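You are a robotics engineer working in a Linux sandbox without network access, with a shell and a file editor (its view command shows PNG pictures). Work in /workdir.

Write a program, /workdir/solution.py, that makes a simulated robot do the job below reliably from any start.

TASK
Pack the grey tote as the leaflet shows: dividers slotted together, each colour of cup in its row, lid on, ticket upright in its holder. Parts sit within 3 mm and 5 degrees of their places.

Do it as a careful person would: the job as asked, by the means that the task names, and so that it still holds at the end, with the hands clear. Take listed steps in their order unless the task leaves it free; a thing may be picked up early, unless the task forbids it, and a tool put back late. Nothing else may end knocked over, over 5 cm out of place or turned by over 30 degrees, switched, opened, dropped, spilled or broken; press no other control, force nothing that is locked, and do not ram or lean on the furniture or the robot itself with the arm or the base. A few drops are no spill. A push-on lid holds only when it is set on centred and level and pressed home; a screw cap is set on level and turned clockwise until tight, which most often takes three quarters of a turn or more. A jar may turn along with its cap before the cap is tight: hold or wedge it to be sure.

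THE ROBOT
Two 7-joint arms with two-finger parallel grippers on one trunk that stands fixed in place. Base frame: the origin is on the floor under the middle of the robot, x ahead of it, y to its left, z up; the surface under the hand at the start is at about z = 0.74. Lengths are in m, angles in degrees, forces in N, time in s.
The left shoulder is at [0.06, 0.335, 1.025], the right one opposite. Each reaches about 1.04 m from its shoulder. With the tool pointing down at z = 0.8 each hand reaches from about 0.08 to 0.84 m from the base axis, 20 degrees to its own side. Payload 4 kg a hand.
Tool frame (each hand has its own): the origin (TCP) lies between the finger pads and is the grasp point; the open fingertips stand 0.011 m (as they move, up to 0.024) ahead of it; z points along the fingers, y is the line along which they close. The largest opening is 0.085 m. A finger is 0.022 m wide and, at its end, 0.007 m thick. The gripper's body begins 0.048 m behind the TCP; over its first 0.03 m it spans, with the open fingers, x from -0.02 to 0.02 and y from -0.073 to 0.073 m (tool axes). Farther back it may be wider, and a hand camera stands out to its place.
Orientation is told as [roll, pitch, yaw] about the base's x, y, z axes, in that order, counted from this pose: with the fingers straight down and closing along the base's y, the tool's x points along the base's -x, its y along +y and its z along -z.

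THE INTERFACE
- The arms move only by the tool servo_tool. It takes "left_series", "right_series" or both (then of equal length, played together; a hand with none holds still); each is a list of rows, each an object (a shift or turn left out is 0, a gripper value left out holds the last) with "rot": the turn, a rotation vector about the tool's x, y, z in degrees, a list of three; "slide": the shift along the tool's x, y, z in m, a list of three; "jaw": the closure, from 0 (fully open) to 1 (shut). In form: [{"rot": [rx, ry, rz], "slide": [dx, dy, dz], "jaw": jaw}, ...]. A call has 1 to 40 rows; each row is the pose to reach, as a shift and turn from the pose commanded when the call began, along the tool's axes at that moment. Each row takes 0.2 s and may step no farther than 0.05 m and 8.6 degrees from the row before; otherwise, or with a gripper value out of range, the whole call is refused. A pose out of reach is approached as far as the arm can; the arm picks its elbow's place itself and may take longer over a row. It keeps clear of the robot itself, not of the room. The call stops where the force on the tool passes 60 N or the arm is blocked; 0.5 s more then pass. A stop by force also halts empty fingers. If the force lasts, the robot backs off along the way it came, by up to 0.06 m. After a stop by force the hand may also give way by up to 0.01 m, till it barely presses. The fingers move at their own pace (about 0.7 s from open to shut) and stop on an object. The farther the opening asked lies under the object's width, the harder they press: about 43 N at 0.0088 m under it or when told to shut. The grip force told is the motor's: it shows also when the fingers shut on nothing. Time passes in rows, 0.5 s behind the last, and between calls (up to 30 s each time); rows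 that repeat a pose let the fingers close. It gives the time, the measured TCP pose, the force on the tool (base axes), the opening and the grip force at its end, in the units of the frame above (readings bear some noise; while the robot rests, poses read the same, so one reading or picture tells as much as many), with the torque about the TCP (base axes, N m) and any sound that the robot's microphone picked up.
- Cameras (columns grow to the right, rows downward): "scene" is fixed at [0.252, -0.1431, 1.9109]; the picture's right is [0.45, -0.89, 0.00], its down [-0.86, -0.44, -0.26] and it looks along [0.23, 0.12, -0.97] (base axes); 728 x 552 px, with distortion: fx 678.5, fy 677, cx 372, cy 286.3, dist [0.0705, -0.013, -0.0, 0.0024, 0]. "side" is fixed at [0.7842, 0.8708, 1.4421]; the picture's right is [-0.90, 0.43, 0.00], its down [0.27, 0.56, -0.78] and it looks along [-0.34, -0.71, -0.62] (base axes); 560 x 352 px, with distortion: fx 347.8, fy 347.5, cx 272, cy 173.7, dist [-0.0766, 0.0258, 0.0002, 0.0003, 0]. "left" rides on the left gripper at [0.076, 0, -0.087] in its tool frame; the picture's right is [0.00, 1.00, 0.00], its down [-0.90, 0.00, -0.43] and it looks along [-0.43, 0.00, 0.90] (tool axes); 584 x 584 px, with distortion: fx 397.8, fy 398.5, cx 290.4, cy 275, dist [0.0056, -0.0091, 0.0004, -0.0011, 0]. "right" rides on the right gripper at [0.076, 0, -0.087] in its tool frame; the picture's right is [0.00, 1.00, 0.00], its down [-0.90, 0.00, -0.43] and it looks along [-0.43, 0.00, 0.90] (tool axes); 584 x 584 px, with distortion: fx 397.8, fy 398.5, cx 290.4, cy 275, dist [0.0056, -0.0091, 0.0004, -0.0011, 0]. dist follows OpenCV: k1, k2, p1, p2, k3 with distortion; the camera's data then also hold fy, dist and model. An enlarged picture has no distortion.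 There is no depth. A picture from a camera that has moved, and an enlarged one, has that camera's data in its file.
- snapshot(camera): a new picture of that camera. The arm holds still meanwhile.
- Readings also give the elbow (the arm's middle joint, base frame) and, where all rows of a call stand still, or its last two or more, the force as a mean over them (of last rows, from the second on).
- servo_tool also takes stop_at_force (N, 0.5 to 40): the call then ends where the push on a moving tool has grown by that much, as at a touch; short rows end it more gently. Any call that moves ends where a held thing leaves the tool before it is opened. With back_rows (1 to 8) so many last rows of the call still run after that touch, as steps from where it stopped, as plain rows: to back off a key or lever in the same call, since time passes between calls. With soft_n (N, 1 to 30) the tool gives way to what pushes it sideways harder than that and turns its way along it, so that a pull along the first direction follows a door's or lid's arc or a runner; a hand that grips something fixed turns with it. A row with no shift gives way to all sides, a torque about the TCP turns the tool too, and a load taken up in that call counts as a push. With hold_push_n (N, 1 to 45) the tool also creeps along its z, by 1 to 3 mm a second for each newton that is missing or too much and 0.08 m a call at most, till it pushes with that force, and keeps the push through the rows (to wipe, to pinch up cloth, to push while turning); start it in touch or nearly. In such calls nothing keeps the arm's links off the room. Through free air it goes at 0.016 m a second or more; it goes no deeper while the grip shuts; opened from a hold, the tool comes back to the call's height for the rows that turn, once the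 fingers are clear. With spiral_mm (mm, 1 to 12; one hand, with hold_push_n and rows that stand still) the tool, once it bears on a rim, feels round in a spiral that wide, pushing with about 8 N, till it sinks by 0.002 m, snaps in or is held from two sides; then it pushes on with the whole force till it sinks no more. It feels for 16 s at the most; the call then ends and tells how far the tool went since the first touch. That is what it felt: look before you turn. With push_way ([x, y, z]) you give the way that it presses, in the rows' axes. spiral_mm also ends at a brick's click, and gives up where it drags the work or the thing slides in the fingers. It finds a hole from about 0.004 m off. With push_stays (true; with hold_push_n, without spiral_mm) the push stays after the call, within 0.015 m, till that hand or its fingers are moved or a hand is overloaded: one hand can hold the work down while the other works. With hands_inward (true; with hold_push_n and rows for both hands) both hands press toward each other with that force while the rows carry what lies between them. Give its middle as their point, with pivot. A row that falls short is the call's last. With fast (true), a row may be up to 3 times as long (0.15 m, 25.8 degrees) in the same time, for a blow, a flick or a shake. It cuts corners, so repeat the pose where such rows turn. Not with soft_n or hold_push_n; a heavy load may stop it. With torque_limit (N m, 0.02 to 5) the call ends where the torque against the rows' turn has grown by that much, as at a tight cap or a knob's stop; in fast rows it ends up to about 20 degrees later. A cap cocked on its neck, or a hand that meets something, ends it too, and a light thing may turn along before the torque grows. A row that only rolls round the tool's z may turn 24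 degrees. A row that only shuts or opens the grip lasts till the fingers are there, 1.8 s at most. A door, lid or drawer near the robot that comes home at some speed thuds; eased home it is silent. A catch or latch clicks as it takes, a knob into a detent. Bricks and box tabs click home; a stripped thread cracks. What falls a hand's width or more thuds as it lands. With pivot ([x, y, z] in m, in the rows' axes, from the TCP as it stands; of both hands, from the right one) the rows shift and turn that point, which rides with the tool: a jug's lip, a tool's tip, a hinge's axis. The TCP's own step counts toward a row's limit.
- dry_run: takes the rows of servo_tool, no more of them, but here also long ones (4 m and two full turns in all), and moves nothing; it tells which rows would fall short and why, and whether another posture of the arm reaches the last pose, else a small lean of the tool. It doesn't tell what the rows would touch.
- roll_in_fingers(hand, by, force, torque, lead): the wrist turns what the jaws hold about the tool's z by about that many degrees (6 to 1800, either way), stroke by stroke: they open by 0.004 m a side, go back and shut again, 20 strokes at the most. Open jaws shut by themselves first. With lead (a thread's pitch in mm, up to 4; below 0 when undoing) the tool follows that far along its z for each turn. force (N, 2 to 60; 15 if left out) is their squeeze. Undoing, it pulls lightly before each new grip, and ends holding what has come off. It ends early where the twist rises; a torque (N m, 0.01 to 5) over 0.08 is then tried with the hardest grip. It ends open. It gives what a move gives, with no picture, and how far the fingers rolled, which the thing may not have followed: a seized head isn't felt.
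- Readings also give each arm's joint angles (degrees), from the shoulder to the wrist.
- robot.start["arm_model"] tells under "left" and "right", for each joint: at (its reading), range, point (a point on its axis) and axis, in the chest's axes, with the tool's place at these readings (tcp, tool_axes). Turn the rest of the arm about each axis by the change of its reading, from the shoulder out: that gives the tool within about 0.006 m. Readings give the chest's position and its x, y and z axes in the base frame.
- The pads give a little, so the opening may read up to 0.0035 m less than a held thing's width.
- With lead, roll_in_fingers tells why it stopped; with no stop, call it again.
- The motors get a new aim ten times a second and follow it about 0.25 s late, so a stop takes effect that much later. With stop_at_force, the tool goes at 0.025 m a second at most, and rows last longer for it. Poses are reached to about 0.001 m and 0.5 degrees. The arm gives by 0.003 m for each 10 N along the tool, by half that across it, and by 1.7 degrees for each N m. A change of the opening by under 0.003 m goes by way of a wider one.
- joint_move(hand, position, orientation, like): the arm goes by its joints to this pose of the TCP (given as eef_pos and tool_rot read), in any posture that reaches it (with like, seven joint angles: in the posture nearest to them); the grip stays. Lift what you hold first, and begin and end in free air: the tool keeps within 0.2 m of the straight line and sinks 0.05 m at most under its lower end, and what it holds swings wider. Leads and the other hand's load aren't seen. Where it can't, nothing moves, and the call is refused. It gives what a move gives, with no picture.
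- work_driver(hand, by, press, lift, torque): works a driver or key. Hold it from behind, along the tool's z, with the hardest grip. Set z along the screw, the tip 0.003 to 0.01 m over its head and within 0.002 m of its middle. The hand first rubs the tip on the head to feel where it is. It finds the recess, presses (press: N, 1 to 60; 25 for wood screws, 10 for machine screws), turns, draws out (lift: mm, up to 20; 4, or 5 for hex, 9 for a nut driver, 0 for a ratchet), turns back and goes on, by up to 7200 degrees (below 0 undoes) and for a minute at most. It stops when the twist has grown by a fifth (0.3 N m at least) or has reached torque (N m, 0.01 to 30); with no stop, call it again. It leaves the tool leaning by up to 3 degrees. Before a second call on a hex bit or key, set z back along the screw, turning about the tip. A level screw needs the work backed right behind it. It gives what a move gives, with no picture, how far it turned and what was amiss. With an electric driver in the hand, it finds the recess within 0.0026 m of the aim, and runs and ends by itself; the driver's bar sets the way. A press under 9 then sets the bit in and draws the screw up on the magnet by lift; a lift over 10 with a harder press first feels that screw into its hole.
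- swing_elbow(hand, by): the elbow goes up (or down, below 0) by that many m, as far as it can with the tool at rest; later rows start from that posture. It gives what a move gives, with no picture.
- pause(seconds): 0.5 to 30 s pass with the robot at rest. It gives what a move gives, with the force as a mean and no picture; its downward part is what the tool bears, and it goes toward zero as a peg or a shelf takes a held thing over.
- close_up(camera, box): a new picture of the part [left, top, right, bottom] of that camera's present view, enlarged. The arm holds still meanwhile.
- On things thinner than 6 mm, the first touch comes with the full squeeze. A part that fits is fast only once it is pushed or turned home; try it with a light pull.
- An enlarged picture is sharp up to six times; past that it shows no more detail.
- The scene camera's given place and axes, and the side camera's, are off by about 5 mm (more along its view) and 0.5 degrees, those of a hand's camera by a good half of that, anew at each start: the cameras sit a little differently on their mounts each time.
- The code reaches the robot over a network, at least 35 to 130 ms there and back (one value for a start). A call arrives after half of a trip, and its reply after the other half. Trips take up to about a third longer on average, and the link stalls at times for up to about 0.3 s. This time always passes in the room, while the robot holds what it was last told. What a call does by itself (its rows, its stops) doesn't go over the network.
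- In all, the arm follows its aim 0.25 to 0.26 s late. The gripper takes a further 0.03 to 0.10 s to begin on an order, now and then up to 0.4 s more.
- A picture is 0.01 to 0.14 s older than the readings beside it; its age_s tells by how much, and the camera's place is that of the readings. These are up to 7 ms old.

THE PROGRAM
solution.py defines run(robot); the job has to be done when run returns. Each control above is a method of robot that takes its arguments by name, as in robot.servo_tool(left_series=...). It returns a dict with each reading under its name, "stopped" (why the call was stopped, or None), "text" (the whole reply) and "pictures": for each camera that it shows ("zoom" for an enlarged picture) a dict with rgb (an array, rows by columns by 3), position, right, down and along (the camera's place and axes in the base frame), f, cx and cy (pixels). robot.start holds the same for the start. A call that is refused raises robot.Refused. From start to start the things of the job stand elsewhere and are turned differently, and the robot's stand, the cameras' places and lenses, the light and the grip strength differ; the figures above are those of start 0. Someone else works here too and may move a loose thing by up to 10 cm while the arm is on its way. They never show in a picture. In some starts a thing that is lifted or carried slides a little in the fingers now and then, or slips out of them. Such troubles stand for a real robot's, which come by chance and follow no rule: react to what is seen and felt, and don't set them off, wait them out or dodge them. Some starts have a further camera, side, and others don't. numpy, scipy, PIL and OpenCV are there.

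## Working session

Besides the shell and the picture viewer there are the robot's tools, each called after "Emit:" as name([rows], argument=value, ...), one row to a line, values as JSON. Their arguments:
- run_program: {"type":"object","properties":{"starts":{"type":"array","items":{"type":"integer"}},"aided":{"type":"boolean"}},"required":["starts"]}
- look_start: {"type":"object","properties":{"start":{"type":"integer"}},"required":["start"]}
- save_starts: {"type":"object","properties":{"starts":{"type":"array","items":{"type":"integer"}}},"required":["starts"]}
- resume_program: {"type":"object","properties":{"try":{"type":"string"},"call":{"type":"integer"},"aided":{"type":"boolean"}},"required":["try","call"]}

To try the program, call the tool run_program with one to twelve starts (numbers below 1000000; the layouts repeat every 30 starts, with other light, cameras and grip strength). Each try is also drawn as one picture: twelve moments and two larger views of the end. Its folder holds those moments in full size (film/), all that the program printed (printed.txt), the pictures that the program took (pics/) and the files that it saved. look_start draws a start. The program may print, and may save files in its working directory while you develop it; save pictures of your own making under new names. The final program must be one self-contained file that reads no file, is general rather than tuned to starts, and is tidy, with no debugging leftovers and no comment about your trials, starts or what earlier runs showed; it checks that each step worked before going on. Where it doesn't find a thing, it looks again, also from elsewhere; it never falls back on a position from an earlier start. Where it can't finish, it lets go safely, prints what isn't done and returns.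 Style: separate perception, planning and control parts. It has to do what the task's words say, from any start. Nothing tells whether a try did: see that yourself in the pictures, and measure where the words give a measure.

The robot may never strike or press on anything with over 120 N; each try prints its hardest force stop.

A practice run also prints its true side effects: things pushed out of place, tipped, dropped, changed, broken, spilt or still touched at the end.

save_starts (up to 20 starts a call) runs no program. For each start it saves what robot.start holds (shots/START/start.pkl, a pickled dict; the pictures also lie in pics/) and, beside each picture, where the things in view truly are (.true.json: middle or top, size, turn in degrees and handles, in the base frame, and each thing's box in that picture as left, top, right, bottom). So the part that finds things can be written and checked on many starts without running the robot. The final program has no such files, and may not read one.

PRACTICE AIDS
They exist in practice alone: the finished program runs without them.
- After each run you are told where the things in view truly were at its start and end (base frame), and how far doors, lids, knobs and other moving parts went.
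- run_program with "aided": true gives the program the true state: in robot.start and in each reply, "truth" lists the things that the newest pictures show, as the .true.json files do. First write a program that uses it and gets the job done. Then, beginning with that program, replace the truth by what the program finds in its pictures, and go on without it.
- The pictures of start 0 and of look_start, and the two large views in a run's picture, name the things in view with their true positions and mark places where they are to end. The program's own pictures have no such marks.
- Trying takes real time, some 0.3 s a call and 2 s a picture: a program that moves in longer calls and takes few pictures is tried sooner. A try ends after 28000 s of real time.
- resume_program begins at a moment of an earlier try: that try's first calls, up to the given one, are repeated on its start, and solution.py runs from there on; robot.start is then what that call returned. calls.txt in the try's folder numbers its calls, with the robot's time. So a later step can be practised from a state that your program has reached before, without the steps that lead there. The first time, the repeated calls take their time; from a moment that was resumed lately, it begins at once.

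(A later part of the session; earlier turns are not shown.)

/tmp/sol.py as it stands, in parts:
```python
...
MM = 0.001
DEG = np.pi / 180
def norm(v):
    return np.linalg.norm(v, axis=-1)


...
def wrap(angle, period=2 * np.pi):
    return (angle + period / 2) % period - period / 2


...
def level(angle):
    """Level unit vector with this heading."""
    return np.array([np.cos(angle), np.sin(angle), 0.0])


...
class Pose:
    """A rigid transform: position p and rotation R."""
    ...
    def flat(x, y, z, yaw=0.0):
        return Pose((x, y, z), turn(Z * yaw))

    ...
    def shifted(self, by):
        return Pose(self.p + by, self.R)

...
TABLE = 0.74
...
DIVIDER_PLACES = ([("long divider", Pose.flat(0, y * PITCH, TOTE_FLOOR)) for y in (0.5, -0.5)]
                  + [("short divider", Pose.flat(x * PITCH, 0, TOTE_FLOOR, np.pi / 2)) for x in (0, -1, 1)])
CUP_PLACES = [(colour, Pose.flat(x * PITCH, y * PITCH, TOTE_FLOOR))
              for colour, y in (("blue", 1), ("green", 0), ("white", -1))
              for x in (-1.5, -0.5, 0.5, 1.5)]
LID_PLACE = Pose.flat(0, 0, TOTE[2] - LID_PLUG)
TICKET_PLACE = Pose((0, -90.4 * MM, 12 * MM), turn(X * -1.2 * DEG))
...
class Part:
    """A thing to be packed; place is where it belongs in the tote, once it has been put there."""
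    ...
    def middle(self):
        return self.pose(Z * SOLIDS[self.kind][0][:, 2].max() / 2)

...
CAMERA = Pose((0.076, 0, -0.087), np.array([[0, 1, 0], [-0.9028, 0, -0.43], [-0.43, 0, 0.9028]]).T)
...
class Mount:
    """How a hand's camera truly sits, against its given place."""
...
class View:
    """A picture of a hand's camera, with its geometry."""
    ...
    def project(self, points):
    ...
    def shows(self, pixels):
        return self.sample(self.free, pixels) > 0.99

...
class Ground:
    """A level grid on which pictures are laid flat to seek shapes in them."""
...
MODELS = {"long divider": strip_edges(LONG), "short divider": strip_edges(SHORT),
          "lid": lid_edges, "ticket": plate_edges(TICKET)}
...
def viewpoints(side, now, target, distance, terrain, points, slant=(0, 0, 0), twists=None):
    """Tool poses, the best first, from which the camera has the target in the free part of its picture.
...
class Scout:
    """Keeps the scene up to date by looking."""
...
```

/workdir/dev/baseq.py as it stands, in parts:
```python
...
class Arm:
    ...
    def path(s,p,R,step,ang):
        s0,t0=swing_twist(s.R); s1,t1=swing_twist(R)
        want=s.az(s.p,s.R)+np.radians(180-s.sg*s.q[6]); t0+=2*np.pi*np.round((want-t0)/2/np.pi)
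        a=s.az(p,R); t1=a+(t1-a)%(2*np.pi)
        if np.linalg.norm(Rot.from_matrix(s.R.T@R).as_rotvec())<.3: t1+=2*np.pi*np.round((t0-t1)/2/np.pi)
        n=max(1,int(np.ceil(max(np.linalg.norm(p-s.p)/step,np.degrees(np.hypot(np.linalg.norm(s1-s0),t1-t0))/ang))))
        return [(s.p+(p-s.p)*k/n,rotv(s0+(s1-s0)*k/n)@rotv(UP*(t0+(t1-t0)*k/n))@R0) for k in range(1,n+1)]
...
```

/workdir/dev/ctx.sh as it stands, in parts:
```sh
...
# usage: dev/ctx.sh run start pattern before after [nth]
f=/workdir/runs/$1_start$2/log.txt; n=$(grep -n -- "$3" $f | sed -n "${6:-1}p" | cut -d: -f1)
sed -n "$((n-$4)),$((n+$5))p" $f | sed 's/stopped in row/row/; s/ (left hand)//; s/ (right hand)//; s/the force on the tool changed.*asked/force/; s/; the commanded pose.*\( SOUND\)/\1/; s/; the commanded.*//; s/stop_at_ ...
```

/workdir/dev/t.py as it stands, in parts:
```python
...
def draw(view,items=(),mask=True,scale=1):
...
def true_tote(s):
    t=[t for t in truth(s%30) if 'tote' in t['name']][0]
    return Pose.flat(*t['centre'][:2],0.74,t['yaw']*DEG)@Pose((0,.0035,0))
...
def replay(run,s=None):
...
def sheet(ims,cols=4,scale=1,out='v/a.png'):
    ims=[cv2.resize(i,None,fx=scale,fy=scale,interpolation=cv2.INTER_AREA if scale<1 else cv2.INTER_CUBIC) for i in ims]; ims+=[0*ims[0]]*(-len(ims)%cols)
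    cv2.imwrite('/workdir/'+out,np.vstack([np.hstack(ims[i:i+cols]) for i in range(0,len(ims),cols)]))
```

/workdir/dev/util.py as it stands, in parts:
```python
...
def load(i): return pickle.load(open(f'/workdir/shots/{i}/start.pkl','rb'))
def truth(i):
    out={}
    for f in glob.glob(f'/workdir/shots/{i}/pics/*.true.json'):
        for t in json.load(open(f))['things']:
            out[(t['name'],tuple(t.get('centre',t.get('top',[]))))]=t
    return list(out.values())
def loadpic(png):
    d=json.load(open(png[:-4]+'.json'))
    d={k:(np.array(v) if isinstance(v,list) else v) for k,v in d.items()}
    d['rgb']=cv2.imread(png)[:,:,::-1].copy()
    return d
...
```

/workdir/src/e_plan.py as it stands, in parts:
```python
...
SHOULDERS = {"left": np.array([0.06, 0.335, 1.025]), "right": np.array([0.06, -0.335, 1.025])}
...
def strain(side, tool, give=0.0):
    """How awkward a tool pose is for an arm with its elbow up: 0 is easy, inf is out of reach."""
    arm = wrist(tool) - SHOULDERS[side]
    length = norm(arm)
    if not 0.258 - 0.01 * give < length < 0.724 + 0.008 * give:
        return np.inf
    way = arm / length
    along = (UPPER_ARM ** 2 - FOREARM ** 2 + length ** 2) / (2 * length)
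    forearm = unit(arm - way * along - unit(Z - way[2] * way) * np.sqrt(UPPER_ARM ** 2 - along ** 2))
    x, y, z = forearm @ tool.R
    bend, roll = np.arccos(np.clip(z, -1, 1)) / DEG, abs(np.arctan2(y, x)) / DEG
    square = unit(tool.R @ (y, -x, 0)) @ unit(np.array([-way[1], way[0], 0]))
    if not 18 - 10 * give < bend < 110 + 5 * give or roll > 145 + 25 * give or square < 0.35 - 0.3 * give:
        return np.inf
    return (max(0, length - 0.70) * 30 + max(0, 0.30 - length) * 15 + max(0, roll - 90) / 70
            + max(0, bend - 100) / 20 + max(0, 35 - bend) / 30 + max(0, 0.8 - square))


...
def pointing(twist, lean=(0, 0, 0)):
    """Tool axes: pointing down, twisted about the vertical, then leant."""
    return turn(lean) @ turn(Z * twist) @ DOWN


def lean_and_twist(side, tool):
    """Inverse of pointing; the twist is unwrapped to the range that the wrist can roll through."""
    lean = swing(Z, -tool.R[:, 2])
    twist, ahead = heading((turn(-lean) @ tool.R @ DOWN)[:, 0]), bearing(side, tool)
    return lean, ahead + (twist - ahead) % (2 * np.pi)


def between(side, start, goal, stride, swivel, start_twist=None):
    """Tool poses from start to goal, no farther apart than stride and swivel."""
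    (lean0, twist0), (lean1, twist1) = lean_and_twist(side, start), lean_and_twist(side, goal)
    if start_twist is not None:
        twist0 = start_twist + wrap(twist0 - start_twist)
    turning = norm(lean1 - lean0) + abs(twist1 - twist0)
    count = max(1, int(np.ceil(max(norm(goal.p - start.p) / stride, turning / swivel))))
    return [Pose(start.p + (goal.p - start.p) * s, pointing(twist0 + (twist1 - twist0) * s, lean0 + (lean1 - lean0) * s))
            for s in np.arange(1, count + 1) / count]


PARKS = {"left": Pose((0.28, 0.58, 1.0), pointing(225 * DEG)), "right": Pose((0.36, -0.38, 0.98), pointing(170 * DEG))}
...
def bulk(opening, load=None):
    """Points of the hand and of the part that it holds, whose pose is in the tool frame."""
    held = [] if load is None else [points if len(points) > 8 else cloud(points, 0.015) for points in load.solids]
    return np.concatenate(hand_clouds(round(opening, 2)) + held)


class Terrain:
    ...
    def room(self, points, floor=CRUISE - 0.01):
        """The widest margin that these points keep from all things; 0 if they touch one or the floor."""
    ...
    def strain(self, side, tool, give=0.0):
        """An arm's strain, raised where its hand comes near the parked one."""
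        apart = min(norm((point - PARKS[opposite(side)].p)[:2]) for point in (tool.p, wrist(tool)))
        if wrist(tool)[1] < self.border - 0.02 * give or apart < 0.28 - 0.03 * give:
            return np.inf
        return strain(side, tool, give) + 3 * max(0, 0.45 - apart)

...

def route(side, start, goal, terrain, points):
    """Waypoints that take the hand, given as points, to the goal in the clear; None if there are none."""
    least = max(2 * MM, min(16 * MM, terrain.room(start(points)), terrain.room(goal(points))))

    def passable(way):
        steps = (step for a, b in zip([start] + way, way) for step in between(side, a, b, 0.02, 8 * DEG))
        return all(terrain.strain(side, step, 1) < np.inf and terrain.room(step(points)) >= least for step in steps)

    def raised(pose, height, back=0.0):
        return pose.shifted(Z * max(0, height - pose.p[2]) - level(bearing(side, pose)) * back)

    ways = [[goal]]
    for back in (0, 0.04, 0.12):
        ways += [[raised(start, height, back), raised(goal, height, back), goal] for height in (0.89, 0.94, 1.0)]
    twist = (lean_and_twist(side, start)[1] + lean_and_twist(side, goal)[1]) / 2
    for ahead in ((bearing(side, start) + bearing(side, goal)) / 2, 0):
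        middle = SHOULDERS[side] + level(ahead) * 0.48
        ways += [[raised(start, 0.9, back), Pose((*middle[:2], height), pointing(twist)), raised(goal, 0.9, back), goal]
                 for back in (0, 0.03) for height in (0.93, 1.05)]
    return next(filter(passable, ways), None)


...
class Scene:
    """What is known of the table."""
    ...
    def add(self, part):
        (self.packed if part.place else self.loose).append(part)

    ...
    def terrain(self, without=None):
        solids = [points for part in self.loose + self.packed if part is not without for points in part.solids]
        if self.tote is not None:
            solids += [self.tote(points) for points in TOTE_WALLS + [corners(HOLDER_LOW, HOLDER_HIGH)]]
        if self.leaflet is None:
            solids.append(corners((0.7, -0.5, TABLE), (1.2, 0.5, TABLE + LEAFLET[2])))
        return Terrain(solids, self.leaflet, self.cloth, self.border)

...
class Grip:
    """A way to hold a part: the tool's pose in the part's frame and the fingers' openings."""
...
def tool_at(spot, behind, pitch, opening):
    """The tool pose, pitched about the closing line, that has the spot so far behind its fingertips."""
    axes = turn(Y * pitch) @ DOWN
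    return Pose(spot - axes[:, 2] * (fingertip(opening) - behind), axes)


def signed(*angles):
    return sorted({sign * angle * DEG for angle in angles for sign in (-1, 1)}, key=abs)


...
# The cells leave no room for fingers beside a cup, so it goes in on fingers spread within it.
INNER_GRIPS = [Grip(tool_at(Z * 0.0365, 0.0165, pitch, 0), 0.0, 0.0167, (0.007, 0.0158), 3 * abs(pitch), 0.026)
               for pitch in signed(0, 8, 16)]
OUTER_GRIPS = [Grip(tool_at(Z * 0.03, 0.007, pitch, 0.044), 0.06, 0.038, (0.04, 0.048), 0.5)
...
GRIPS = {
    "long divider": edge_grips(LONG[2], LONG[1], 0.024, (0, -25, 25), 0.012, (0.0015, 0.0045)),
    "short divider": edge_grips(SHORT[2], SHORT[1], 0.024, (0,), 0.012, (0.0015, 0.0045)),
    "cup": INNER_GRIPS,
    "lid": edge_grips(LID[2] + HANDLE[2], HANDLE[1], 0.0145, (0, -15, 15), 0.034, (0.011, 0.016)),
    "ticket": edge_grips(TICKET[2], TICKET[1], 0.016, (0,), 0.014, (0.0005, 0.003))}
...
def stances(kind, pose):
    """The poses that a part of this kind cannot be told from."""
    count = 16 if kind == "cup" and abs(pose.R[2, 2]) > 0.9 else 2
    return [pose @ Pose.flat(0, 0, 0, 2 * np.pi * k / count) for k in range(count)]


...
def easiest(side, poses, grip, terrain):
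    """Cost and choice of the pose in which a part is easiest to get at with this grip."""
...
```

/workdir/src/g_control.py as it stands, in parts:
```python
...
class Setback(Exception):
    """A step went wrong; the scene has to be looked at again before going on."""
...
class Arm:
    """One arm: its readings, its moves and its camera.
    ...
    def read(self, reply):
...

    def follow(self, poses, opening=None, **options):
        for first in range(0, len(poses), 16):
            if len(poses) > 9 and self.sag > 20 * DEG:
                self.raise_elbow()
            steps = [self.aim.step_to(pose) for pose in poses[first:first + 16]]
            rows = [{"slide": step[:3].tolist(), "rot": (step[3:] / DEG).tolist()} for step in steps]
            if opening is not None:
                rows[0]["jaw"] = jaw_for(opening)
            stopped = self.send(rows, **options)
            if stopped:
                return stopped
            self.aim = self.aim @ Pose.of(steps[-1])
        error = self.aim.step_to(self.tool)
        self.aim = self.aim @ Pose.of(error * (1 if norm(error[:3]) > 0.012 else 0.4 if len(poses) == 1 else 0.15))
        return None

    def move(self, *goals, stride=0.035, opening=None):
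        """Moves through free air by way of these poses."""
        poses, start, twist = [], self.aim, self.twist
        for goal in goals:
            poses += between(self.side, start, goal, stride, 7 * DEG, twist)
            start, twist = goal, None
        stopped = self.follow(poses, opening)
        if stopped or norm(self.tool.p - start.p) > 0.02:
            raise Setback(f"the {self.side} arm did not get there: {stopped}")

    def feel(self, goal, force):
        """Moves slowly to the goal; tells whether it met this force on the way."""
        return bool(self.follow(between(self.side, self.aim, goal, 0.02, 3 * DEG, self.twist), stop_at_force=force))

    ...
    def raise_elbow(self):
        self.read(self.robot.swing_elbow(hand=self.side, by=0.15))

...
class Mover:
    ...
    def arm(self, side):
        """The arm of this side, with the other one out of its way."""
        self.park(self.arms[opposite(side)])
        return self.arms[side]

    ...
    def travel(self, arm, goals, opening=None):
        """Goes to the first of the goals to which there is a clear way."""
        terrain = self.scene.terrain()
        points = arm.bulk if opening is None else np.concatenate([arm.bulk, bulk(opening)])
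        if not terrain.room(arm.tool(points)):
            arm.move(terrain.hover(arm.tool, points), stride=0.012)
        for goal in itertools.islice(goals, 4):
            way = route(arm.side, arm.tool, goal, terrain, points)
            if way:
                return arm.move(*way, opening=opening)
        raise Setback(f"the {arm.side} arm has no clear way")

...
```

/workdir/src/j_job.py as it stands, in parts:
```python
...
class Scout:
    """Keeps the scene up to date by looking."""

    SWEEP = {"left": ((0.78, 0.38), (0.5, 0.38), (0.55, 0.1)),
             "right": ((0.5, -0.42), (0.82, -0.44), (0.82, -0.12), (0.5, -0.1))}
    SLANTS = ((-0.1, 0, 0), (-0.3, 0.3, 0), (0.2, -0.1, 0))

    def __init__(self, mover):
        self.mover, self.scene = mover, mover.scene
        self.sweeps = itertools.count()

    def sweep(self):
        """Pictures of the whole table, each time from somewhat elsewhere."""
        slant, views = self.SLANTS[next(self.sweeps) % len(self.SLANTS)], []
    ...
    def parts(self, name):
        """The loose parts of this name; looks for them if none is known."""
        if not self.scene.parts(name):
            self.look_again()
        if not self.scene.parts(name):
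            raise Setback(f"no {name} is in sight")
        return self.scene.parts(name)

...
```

```bash
cd /workdir && cp -r src src_016 && python3 - <<'E'
import re
def sub(f,a,b):
    s=open(f).read(); assert s.count(a)==1,(f,a,s.count(a)); open(f,'w').write(s.replace(a,b))
p='src/e_plan.py'
sub(p,"< length < 0.724 + 0.008 * give","< length < 0.732 + 0.002 * give")
sub(p,'''def between(side, start, goal, stride, swivel, start_twist=None):
    """Tool poses from start to goal, no farther apart than stride and swivel."""
    (lean0, twist0), (lean1, twist1) = lean_and_twist(side, start), lean_and_twist(side, goal)
    if start_twist is not None:
        twist0 = start_twist + wrap(twist0 - start_twist)
    turning = norm(lean1 - lean0) + abs(twist1 - twist0)
    count = max(1, int(np.ceil(max(norm(goal.p - start.p) / stride, turning / swivel))))
    return [Pose(start.p + (goal.p - start.p) * s, pointing(twist0 + (twist1 - twist0) * s, lean0 + (lean1 - lean0) * s))
            for s in np.arange(1, count + 1) / count]
''','''def path(side, start, twist, goals, stride, swivel):
    """Tool poses, no farther apart than stride and swivel, from a start with about this twist by way of the goals."""
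    lean, start_twist = lean_and_twist(side, start)
    here = np.array([*start.p, *lean, twist + wrap(start_twist - twist)])
    for goal in goals:
        lean, twist = lean_and_twist(side, goal)
        leg = np.array([*goal.p, *lean, twist]) - here
        count = max(1, int(np.ceil(max(norm(leg[:3]) / stride, (norm(leg[3:6]) + abs(leg[6])) / swivel))))
        for _ in range(count):
            here = here + leg / count
            yield Pose(here[:3], pointing(here[6], here[3:6]))
''')
sub(p,'''def route(side, start, goal, terrain, points):
    """Waypoints that take the hand, given as points, to the goal in the clear; None if there are none."""
    least = max(2 * MM, min(16 * MM, terrain.room(start(points)), terrain.room(goal(points))))

    def passable(way):
        steps = (step for a, b in zip([start] + way, way) for step in between(side, a, b, 0.02, 8 * DEG))
        return all(terrain.strain(side, step, 1) < np.inf and terrain.room(step(points)) >= least for step in steps)
''','''def route(side, start, twist, goal, terrain, points):
    """Waypoints that take the hand, given as points, to the goal in the clear; None if there are none.

    An arm that begins in a pose which would not be planned gets a short stretch to come out of it.
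    """
    least = max(2 * MM, min(16 * MM, terrain.room(start(points)), terrain.room(goal(points))))
    stretch = 0.15 if terrain.strain(side, start, 0.5) == np.inf else 0.0

    def passable(way):
        return all((norm(step.p - start.p) < stretch or terrain.strain(side, step, 1) < np.inf)
                   and terrain.room(step(points)) >= least for step in path(side, start, twist, way, 0.02, 8 * DEG))
''')
sub(p,'''    twist = (lean_and_twist(side, start)[1] + lean_and_twist(side, goal)[1]) / 2
''','''    midway = pointing((twist + lean_and_twist(side, goal)[1]) / 2)
''')
sub(p,"Pose((*middle[:2], height), pointing(twist))","Pose((*middle[:2], height), midway)")
sub(p,'''INNER_GRIPS = [Grip(tool_at(Z * 0.0365, 0.0165, pitch, 0), 0.0, 0.0167, (0.007, 0.0158), 3 * abs(pitch), 0.026)
               for pitch in signed(0, 8, 16)]''','''INNER_GRIPS = [Grip(tool_at(Z * 0.033, 0.0205 - 0.011 * abs(pitch), pitch, 0), 0.0, 0.0167, (0.006, 0.016),
                    3 * abs(pitch), 0.033) for pitch in signed(0, 8, 16)]''')
g='src/g_control.py'
sub(g,'''        poses, start, twist = [], self.aim, self.twist
        for goal in goals:
            poses += between(self.side, start, goal, stride, 7 * DEG, twist)
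            start, twist = goal, None
        stopped = self.follow(poses, opening)
        if stopped or norm(self.tool.p - start.p) > 0.02:
            raise Setback(f"the {self.side} arm did not get there: {stopped}")
''','''        stopped = self.follow(goals, stride, 7 * DEG, opening)
        if not stopped and norm(self.tool.p - goals[-1].p) > 0.012:
            self.raise_elbow()
            stopped = self.follow(goals[-1:], 0.01, 3 * DEG)
        if stopped or norm(self.tool.p - goals[-1].p) > 0.02:
            raise Setback(f"the {self.side} arm did not get there: {stopped or 'it fell short'}")
''')
sub(g,'''    def follow(self, poses, opening=None, **options):
''','''    def follow(self, goals, stride, swivel, opening=None, **options):
        poses = list(path(self.side, self.aim, self.twist, goals, stride, swivel))
''')
sub(g,"return bool(self.follow(between(self.side, self.aim, goal, 0.02, 3 * DEG, self.twist), stop_at_force=force))","return bool(self.follow([goal], 0.02, 3 * DEG, stop_at_force=force))")
sub(g,"route(arm.side, arm.tool, goal, terrain, points)","route(arm.side, arm.tool, arm.twist, goal, terrain, points)")
E
cat > /tmp/a.py <<'E'
import sys; sys.path.insert(0,'/workdir/dev')
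from t import *
import pickle
class Rb: pass
bad=0
for s in range(30):
    rb=Rb(); rb.start=pickle.load(open(f'/workdir/shots/{s}/start.pkl','rb'))
    for side in SHOULDERS:
        a=Arm(rb,side); r=route(side,a.tool,a.twist,PARKS[side],Scene().terrain(),bulk(.085))
        if not r or len(r)>1: print(s,side,r and len(r))
# feasibility of all places
for s in range(30):
  for dx in (0,0.015):
    sc=Scene(tote=true_tote(s).shifted(X*dx),leaflet=Pose.flat(1.2,0,TABLE)); worst=[]
    for kind,place in DIVIDER_PLACES+[('cup',p) for _,p in CUP_PLACES]+[('lid',LID_PLACE),('ticket',TICKET_PLACE)]:
        T=sc.terrain(); goal=sc.tote@place
        if true_tote(s).p[0]>0.65 or (dx==0 and s%5==0):
            c=min((easiest(side,stances(kind,goal),g,T)[0]+g.cost,side[0]) for side in SHOULDERS for g in GRIPS[kind]); worst.append(f'{c[0]:.1f}{c[1]}')
        sc.add(Part(kind,goal,'',place))
    if worst: print(s,dx,' '.join(worst))
E
python3 /tmp/a.py
```

```text
0 0 0.3r 0.3l 0.5l 0.5r 0.5l 1.2r 1.2r 1.2l 1.2r 1.2r 0.8r 0.8l 1.2l 1.2r 1.2l 1.2l 1.2l 0.3l 0.6l
4 0 0.8r 0.6l 0.8l 0.8l 0.5r 2.1l 1.6l 1.6r 1.7r 1.2l 0.9l 0.9r 1.2r 1.2l 1.2l 1.2r 1.2r 0.8r 0.6r
4 0.015 1.2r 0.6r 0.8l 0.8l 0.8r 2.1l 1.7l 1.6r 1.8r 1.2l 0.9l 0.9r 1.2r 1.2l 1.2l 1.2r 1.2r 0.8r 0.6l
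5 0 0.3l 0.3l 0.5l 0.5l 0.5l 1.2l 1.2l 1.2r 1.2r 1.2l 0.8l 0.8l 1.2r 1.2l 1.2l 1.2l 1.2l 0.3l 0.6l
6 0 0.3r 0.6r 0.6r 0.5r 0.8l 1.2r 1.2r 1.2r 1.2l 1.2r 0.8r 1.2l 1.2l 1.2r 1.2r 1.6r 2.0r 0.5r 1.5r
6 0.015 0.3r 0.8r 0.8r 0.5r 0.8l 1.2r 1.2r 1.2l 1.2l 1.2r 0.8r 1.2r 1.5l 1.4r 1.4r 1.6r 2.2l 0.5r 1.7r
10 0 0.3r 0.3r 0.5r 0.8r 0.5r 1.4r 1.2r 1.2r 1.2r 1.2r 0.5r 0.8r 1.2r 1.2r 1.2r 1.2r 1.2r 0.3r 0.6r
11 0 0.6r 0.6r 0.8r 2.6r 0.5r 2.1r 1.4r 1.2r 1.2r 2.0r 1.1r 0.8r 1.2r 2.9l 1.6r 1.2r 1.2l 0.5r 0.9l
11 0.015 0.6r 0.6r 1.0r infl 0.5r 2.4r 1.7r 1.2r 1.2r 2.4r 1.3r 0.9r 1.2r infl 1.6r 1.2r 1.2l 0.5r 1.0l
13 0 0.8l 0.6r 0.8r 0.7l 0.8r 1.7l 1.6l 1.7r 2.1r 1.2l 0.9l 0.9r 1.2r 1.2l 1.2l 1.2r 1.2r 0.8l 0.6r
13 0.015 1.0l 0.6l 0.8r 0.8l 0.8r 1.7l 1.6l 2.1r 2.4r 1.2l 1.1l 1.0r 1.6r 1.2l 1.2l 1.2r 1.2r 0.8l 0.6r
14 0 0.5r 0.3r 0.5r 0.5l 0.5r 1.4l 1.2r 1.2r 1.2r 1.2l 0.8r 0.8r 1.2r 1.2r 1.2r 1.2r 1.2r 0.3r 0.6r
14 0.015 0.8l 0.3r 0.5r 0.5l 0.8r 1.6r 1.4r 1.3r 1.6r 1.2l 0.8r 0.8r 1.2r 1.2l 1.2r 1.2r 1.2r 0.4r 0.6r
15 0 0.3r 0.3r 0.5r 0.5r 0.5l 1.2r 1.2r 1.2r 1.2l 1.2r 0.8r 0.8r 1.2l 1.2r 1.2r 1.2l 1.2l 0.3r 0.6r
19 0 0.3l 0.3l 0.5l 0.5l 0.5l 1.2l 1.2l 1.2l 1.3l 1.2l 0.8l 0.8l 1.2l 1.2l 1.2l 1.2l 1.2l 0.3l 0.6l
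19 0.015 0.3l 0.3l 0.5l 0.5l 0.5l 1.4l 1.2l 1.2l 1.6l 1.2l 0.8l 0.8l 1.2l 1.2l 1.2l 1.2l 1.2l 0.3l 0.6l
20 0 0.3r 0.3l 0.5l 0.5l 0.5l 1.2l 1.2r 1.2r 1.2r 1.2l 0.8l 0.8l 1.2l 1.2l 1.2l 1.2l 1.2l 0.3l 0.6l
25 0 0.3r 0.3r 0.5r 0.5r 0.5l 1.2r 1.2r 1.2r 1.2l 1.2r 0.8r 0.8l 1.2l 1.2r 1.2r 1.2l 1.2l 0.3r 1.4r
```

```bash
cd /workdir && cat > /tmp/cov.py <<'E'
import sys; sys.path.insert(0,'/workdir/dev')
from t import *
pic=loadpic('/workdir/start0/pics/000_left.png')
def fake(tool):
    c=tool@CAMERA; p=dict(pic); p.update(position=c.p,right=c.R[:,0],down=c.R[:,1],along=c.R[:,2]); m=Mount(); return View(p,m,0.085)
G=Ground(cell=5*MM); ims=[]
pts=np.array([q['centre'] for s in range(30) for q in truth(s)]); 
ends=[]
for s in range(30):
    for q in truth(s):
        if 'divider' in q['name']:
            h=(0.114 if 'long' in q['name'] else .085)+.015
            ends+=[np.array(q['centre'])+level(q['yaw']*DEG)*h*k for k in (-1,1)]
pts=np.vstack([pts,ends]); print(pts.min(0),pts.max(0))
def cover(SWEEP,slant,leaflet):
    sc=Scene(leaflet=leaflet); T=sc.terrain(); cnt=np.zeros(G.shape); n=np.zeros(len(pts))
    for side,spots in SWEEP.items():
        now=PARKS[side]
        for sp in spots:
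            now=next(viewpoints(side,now,np.array((*sp,TABLE)),0.48,T,bulk(.085),slant)); v=fake(now)
            cnt+=v.shows(v.project(np.dstack([G.places,np.full(G.shape,.785)]))); n+=v.shows(v.project(pts*(1,1,0)+Z*.785))
            print('   ',side[0],sp,now.p,f'{lean_and_twist(side,now)[1]/DEG:.0f} {T.strain(side,now):.2f}')
    im=cv2.applyColorMap((np.clip(cnt,0,4)*60).astype(np.uint8),cv2.COLORMAP_VIRIDIS)
    for p,k in zip(pts,n):
        c=((p[:2]-G.origin)/G.cell).astype(int); im[c[0],c[1]]=(0,0,255) if k==0 else (255,255,255)
    print(slant,'uncovered',(n==0).sum(),'once',(n==1).sum()); return im[::-1,::-1]
SW={"left": ((0.78, 0.4), (0.5, 0.52), (0.45, 0.33), (0.58, 0.1)), "right": ((0.5, -0.46), (0.82, -0.46), (0.82, -0.12), (0.5, -0.1))}
for sw in (Scout.SWEEP,SW):
    for k,sl in enumerate(((-0.1, 0, 0), (-0.3, 0.3, 0), (-0.25, -0.3, 0))):
        ims.append(cover(sw,sl,None if k==0 else Pose.flat(0.9,0,TABLE)))
sheet(ims,3,1.6)
E
python3 /tmp/cov.py | tail -32
```

```text
    r (0.5, -0.42) [ 0.38 -0.4   1.1 ] 169 0.00
    r (0.82, -0.44) [ 0.7  -0.41  1.1 ] 148 0.00
    r (0.82, -0.12) [ 0.69 -0.2   1.09] 146 0.00
    r (0.5, -0.1) [ 0.37 -0.17  1.09] 136 0.00
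(-0.25, -0.3, 0) uncovered 0 once 98
    l (0.78, 0.4) [0.71 0.36 1.11] 231 0.00
    l (0.5, 0.52) [0.42 0.48 1.11] 226 0.00
    l (0.45, 0.33) [0.37 0.29 1.11] 225 0.00
    l (0.58, 0.1) [0.49 0.08 1.11] 201 0.04
    r (0.5, -0.46) [ 0.42 -0.43  1.11] 141 0.00
    r (0.82, -0.46) [ 0.74 -0.43  1.11] 147 0.08
    r (0.82, -0.12) [ 0.73 -0.13  1.11] 196 0.33
    r (0.5, -0.1) [ 0.41 -0.11  1.11] 186 0.00
(-0.1, 0, 0) uncovered 0 once 68
    l (0.78, 0.4) [0.64 0.46 1.09] 235 0.00
    l (0.5, 0.52) [0.36 0.58 1.09] 231 0.00
    l (0.45, 0.33) [0.31 0.39 1.09] 230 0.00
    l (0.58, 0.1) [0.44 0.17 1.09] 229 0.00
    r (0.5, -0.46) [ 0.35 -0.34  1.07] 167 0.00
    r (0.82, -0.46) [ 0.66 -0.35  1.07] 174 0.00
    r (0.82, -0.12) [ 0.66 -0.01  1.07] 177 0.00
    r (0.5, -0.1) [ 0.34 -0.    1.08] 190 0.00
(-0.3, 0.3, 0) uncovered 0 once 41
    l (0.78, 0.4) [0.66 0.26 1.07] 230 0.00
    l (0.5, 0.52) [0.38 0.38 1.07] 225 0.00
    l (0.45, 0.33) [0.31 0.21 1.07] 199 0.02
    l (0.58, 0.1) [0.46 0.04 1.1 ] 128 0.20
    r (0.5, -0.46) [ 0.4  -0.42  1.11] 140 0.00
    r (0.82, -0.46) [ 0.7  -0.42  1.1 ] 147 0.00
    r (0.82, -0.12) [ 0.69 -0.2   1.09] 146 0.00
    r (0.5, -0.1) [ 0.37 -0.17  1.09] 136 0.00
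(-0.25, -0.3, 0) uncovered 0 once 75
```

View /workdir/v/a.png

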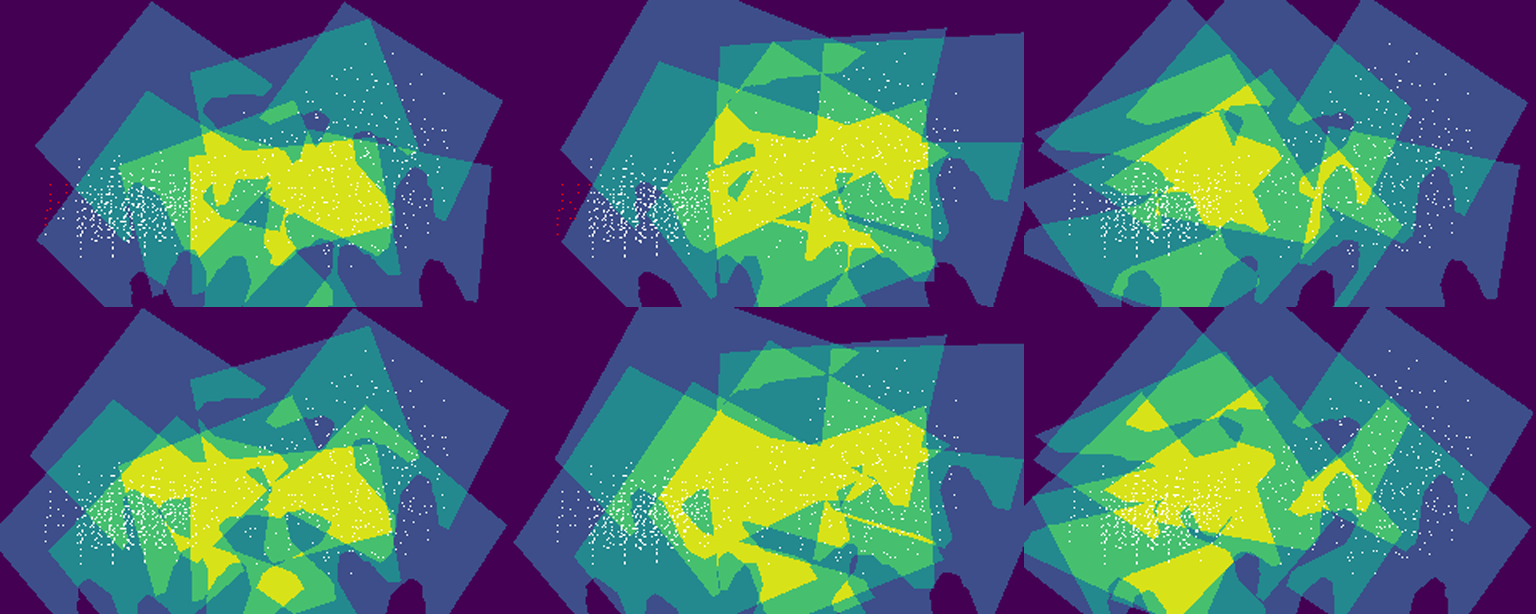

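```bash
cd /workdir && python3 - <<'E'
def sub(f,a,b):
    s=open(f).read(); assert s.count(a)==1,(f,a,s.count(a)); open(f,'w').write(s.replace(a,b))
j='src/j_job.py'
sub(j,'"left": ((0.78, 0.38), (0.5, 0.38), (0.55, 0.1)),','"left": ((0.78, 0.4), (0.5, 0.52), (0.45, 0.33), (0.58, 0.1)),')
sub(j,'(0.2, -0.1, 0))','(-0.25, -0.3, 0))')
E
cat > dev/ed.py <<'E'
def sub(f,a,b):
    import glob
    f=glob.glob(f'/workdir/src/{f}_*.py')[0] if len(f)==1 else f
    s=open(f).read(); assert s.count(a)==1,(f,a,s.count(a)); open(f,'w').write(s.replace(a,b))
def between(f,a,b,new):
    """replace from the start of a up to (not including) b"""
    import glob
    f=glob.glob(f'/workdir/src/{f}_*.py')[0] if len(f)==1 else f
    s=open(f).read(); assert s.count(a)==1,(f,a,s.count(a)); i=s.index(a); k=s.index(b,i+1) if b else len(s); open(f,'w').write(s[:i]+new+s[k:])
E
cat > /tmp/a.py <<'E'
import sys; sys.path.insert(0,'/workdir/dev')
from t import *
import pickle
ims=[]
for s in (120,122,127,128):
    R=replay('016',s); data=pickle.load(open(f'runs/016_start{s}/data.pkl','rb'))
    i0=[i for i,e in enumerate(data) if any(q[0]=='lid' for q in e['scene']['packed']) and 'take' in e['tag']][:3]
    print(s,i0)
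    for i in i0:
        v=R[i]; tk=v.scene.parts('ticket')[0]; c=v.project(tk.middle).astype(int); c=np.clip(c,110,584-110)
        im=draw(v,[(tk.pose,MODELS['ticket'])],False,2)[2*c[1]-200:2*c[1]+200,2*c[0]-200:2*c[0]+200]
        ims.append(im)
sheet(ims,6,0.75)
E
python3 /tmp/a.py
```

```text
120 [88, 89, 90]
122 [123, 124, 125]
127 [97, 98, 99]
128 [112, 113, 114]Traceback (most recent call last):
  File "/tmp/a.py", line 10, in <module>
    v=R[i]; tk=v.scene.parts('ticket')[0]; c=v.project(tk.middle).astype(int); c=np.clip(c,110,584-110)
               ~~~~~~~~~~~~~~~~~~~~~~~^^^
IndexError: list index out of range
```

View /workdir/v/a.png

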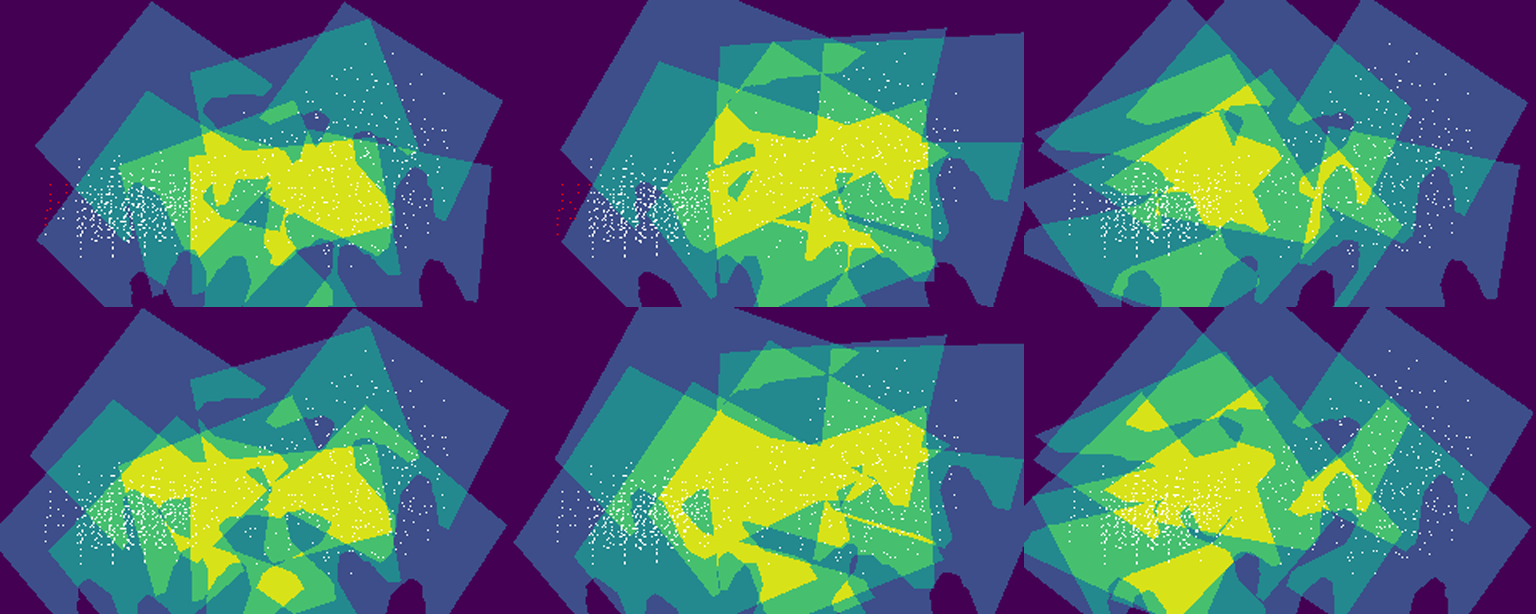

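```bash
cd /workdir && cat > /tmp/a.py <<'E'
import sys; sys.path.insert(0,'/workdir/dev')
from t import *
import pickle
ims=[]
for s in (120,122,127,128):
    R=replay('016',s); data=pickle.load(open(f'runs/016_start{s}/data.pkl','rb'))
    i0=[i for i,e in enumerate(data) if any(q[0]=='lid' for q in e['scene']['packed']) and e['tag'].endswith(('take','take/close_views')) and any(q[0]=='ticket' for q in e['scene']['loose'])][:3]
    print(s,i0)
    for i in i0:
        v=R[i]; tk=v.scene.parts('ticket')[0]; c=v.project(tk.middle).astype(int); c=np.clip(c,110,584-110)
        im=draw(v,[(tk.pose,MODELS['ticket'])],False,2)[2*c[1]-200:2*c[1]+200,2*c[0]-200:2*c[0]+200]
        ims.append(im)
sheet(ims,6,0.7)
E
python3 /tmp/a.py
```

```text
120 [88, 89, 90]
122 [123, 124, 125]
127 [97, 98, 99]
128 [112, 113, 121]
```

View /workdir/v/a.png

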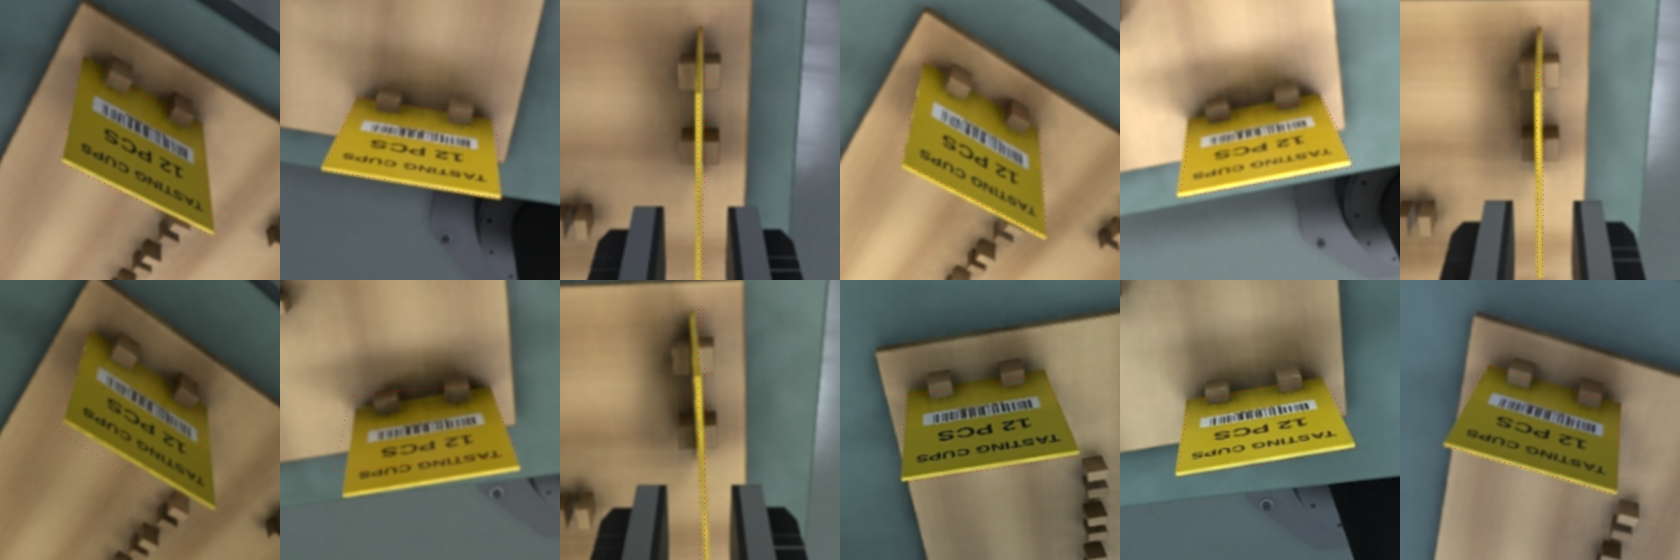

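```bash
cd /workdir && grep -H -B1 -A1 "left the tool" runs/01[3-6]_start*/log.txt | sed 's/runs\///; s/\/log.txt//; s/stopped in row/row/; s/    servo/ s/' | cut -c1-190; grep -h "SOUND" runs/016_start*/log.txt | sed 's/.*SOUND//' | sort | uniq -c; grep -h -B3 -A3 "slid\|slip" runs/016_start12[068]/printed.txt | head -20
```

```text
015_start0-[55] s l 1  [492.8 365.5 785.1] w2.8 el1 F [-0.8 -0.6  0.1]  
015_start0:[56] s l 7  [492.6 366.  855.9] w0.0 el1 F [-0.7 -0.9  0.6] STOP row 7 (left hand): the held thing left the tool; the commanded pose is now the measured one 
015_start0-[56] SETBACK take it slipped out of the fingers
--
015_start4-[153] s l 1  [503.1 362.5 786.6] w2.7 el22 F [-0.5  0.3 -0.3]  
015_start4:[154] s l 7  [502.2 362.5 867.1] w0.0 el21 F [ 0.3 -0.4 -0.3] STOP row 7 (left hand): the held thing left the tool; the commanded pose is now the measured one 
015_start4-[154] SETBACK take it slipped out of the fingers
--
016_start126-[644]    swing l 0  [780.7 296.9 870.7] w14.1 el12 F [ 0.4 -0.6 -1.2]  
016_start126:[645] s l 16  [768.4 254.6 940.9] w5.8 el6 F [-0.8 -0.7 -0.4] STOP row 8 (left hand): the held thing left the tool; the commanded p SOUND heard: thud
016_start126-[645] REGROUP the lid slipped out of the fingers
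      1  heard: crash, thud
      4  heard: thud
a white cup: the white cup is no longer where it was
the lid: the lid slipped out of the fingers
The tote is packed.
```

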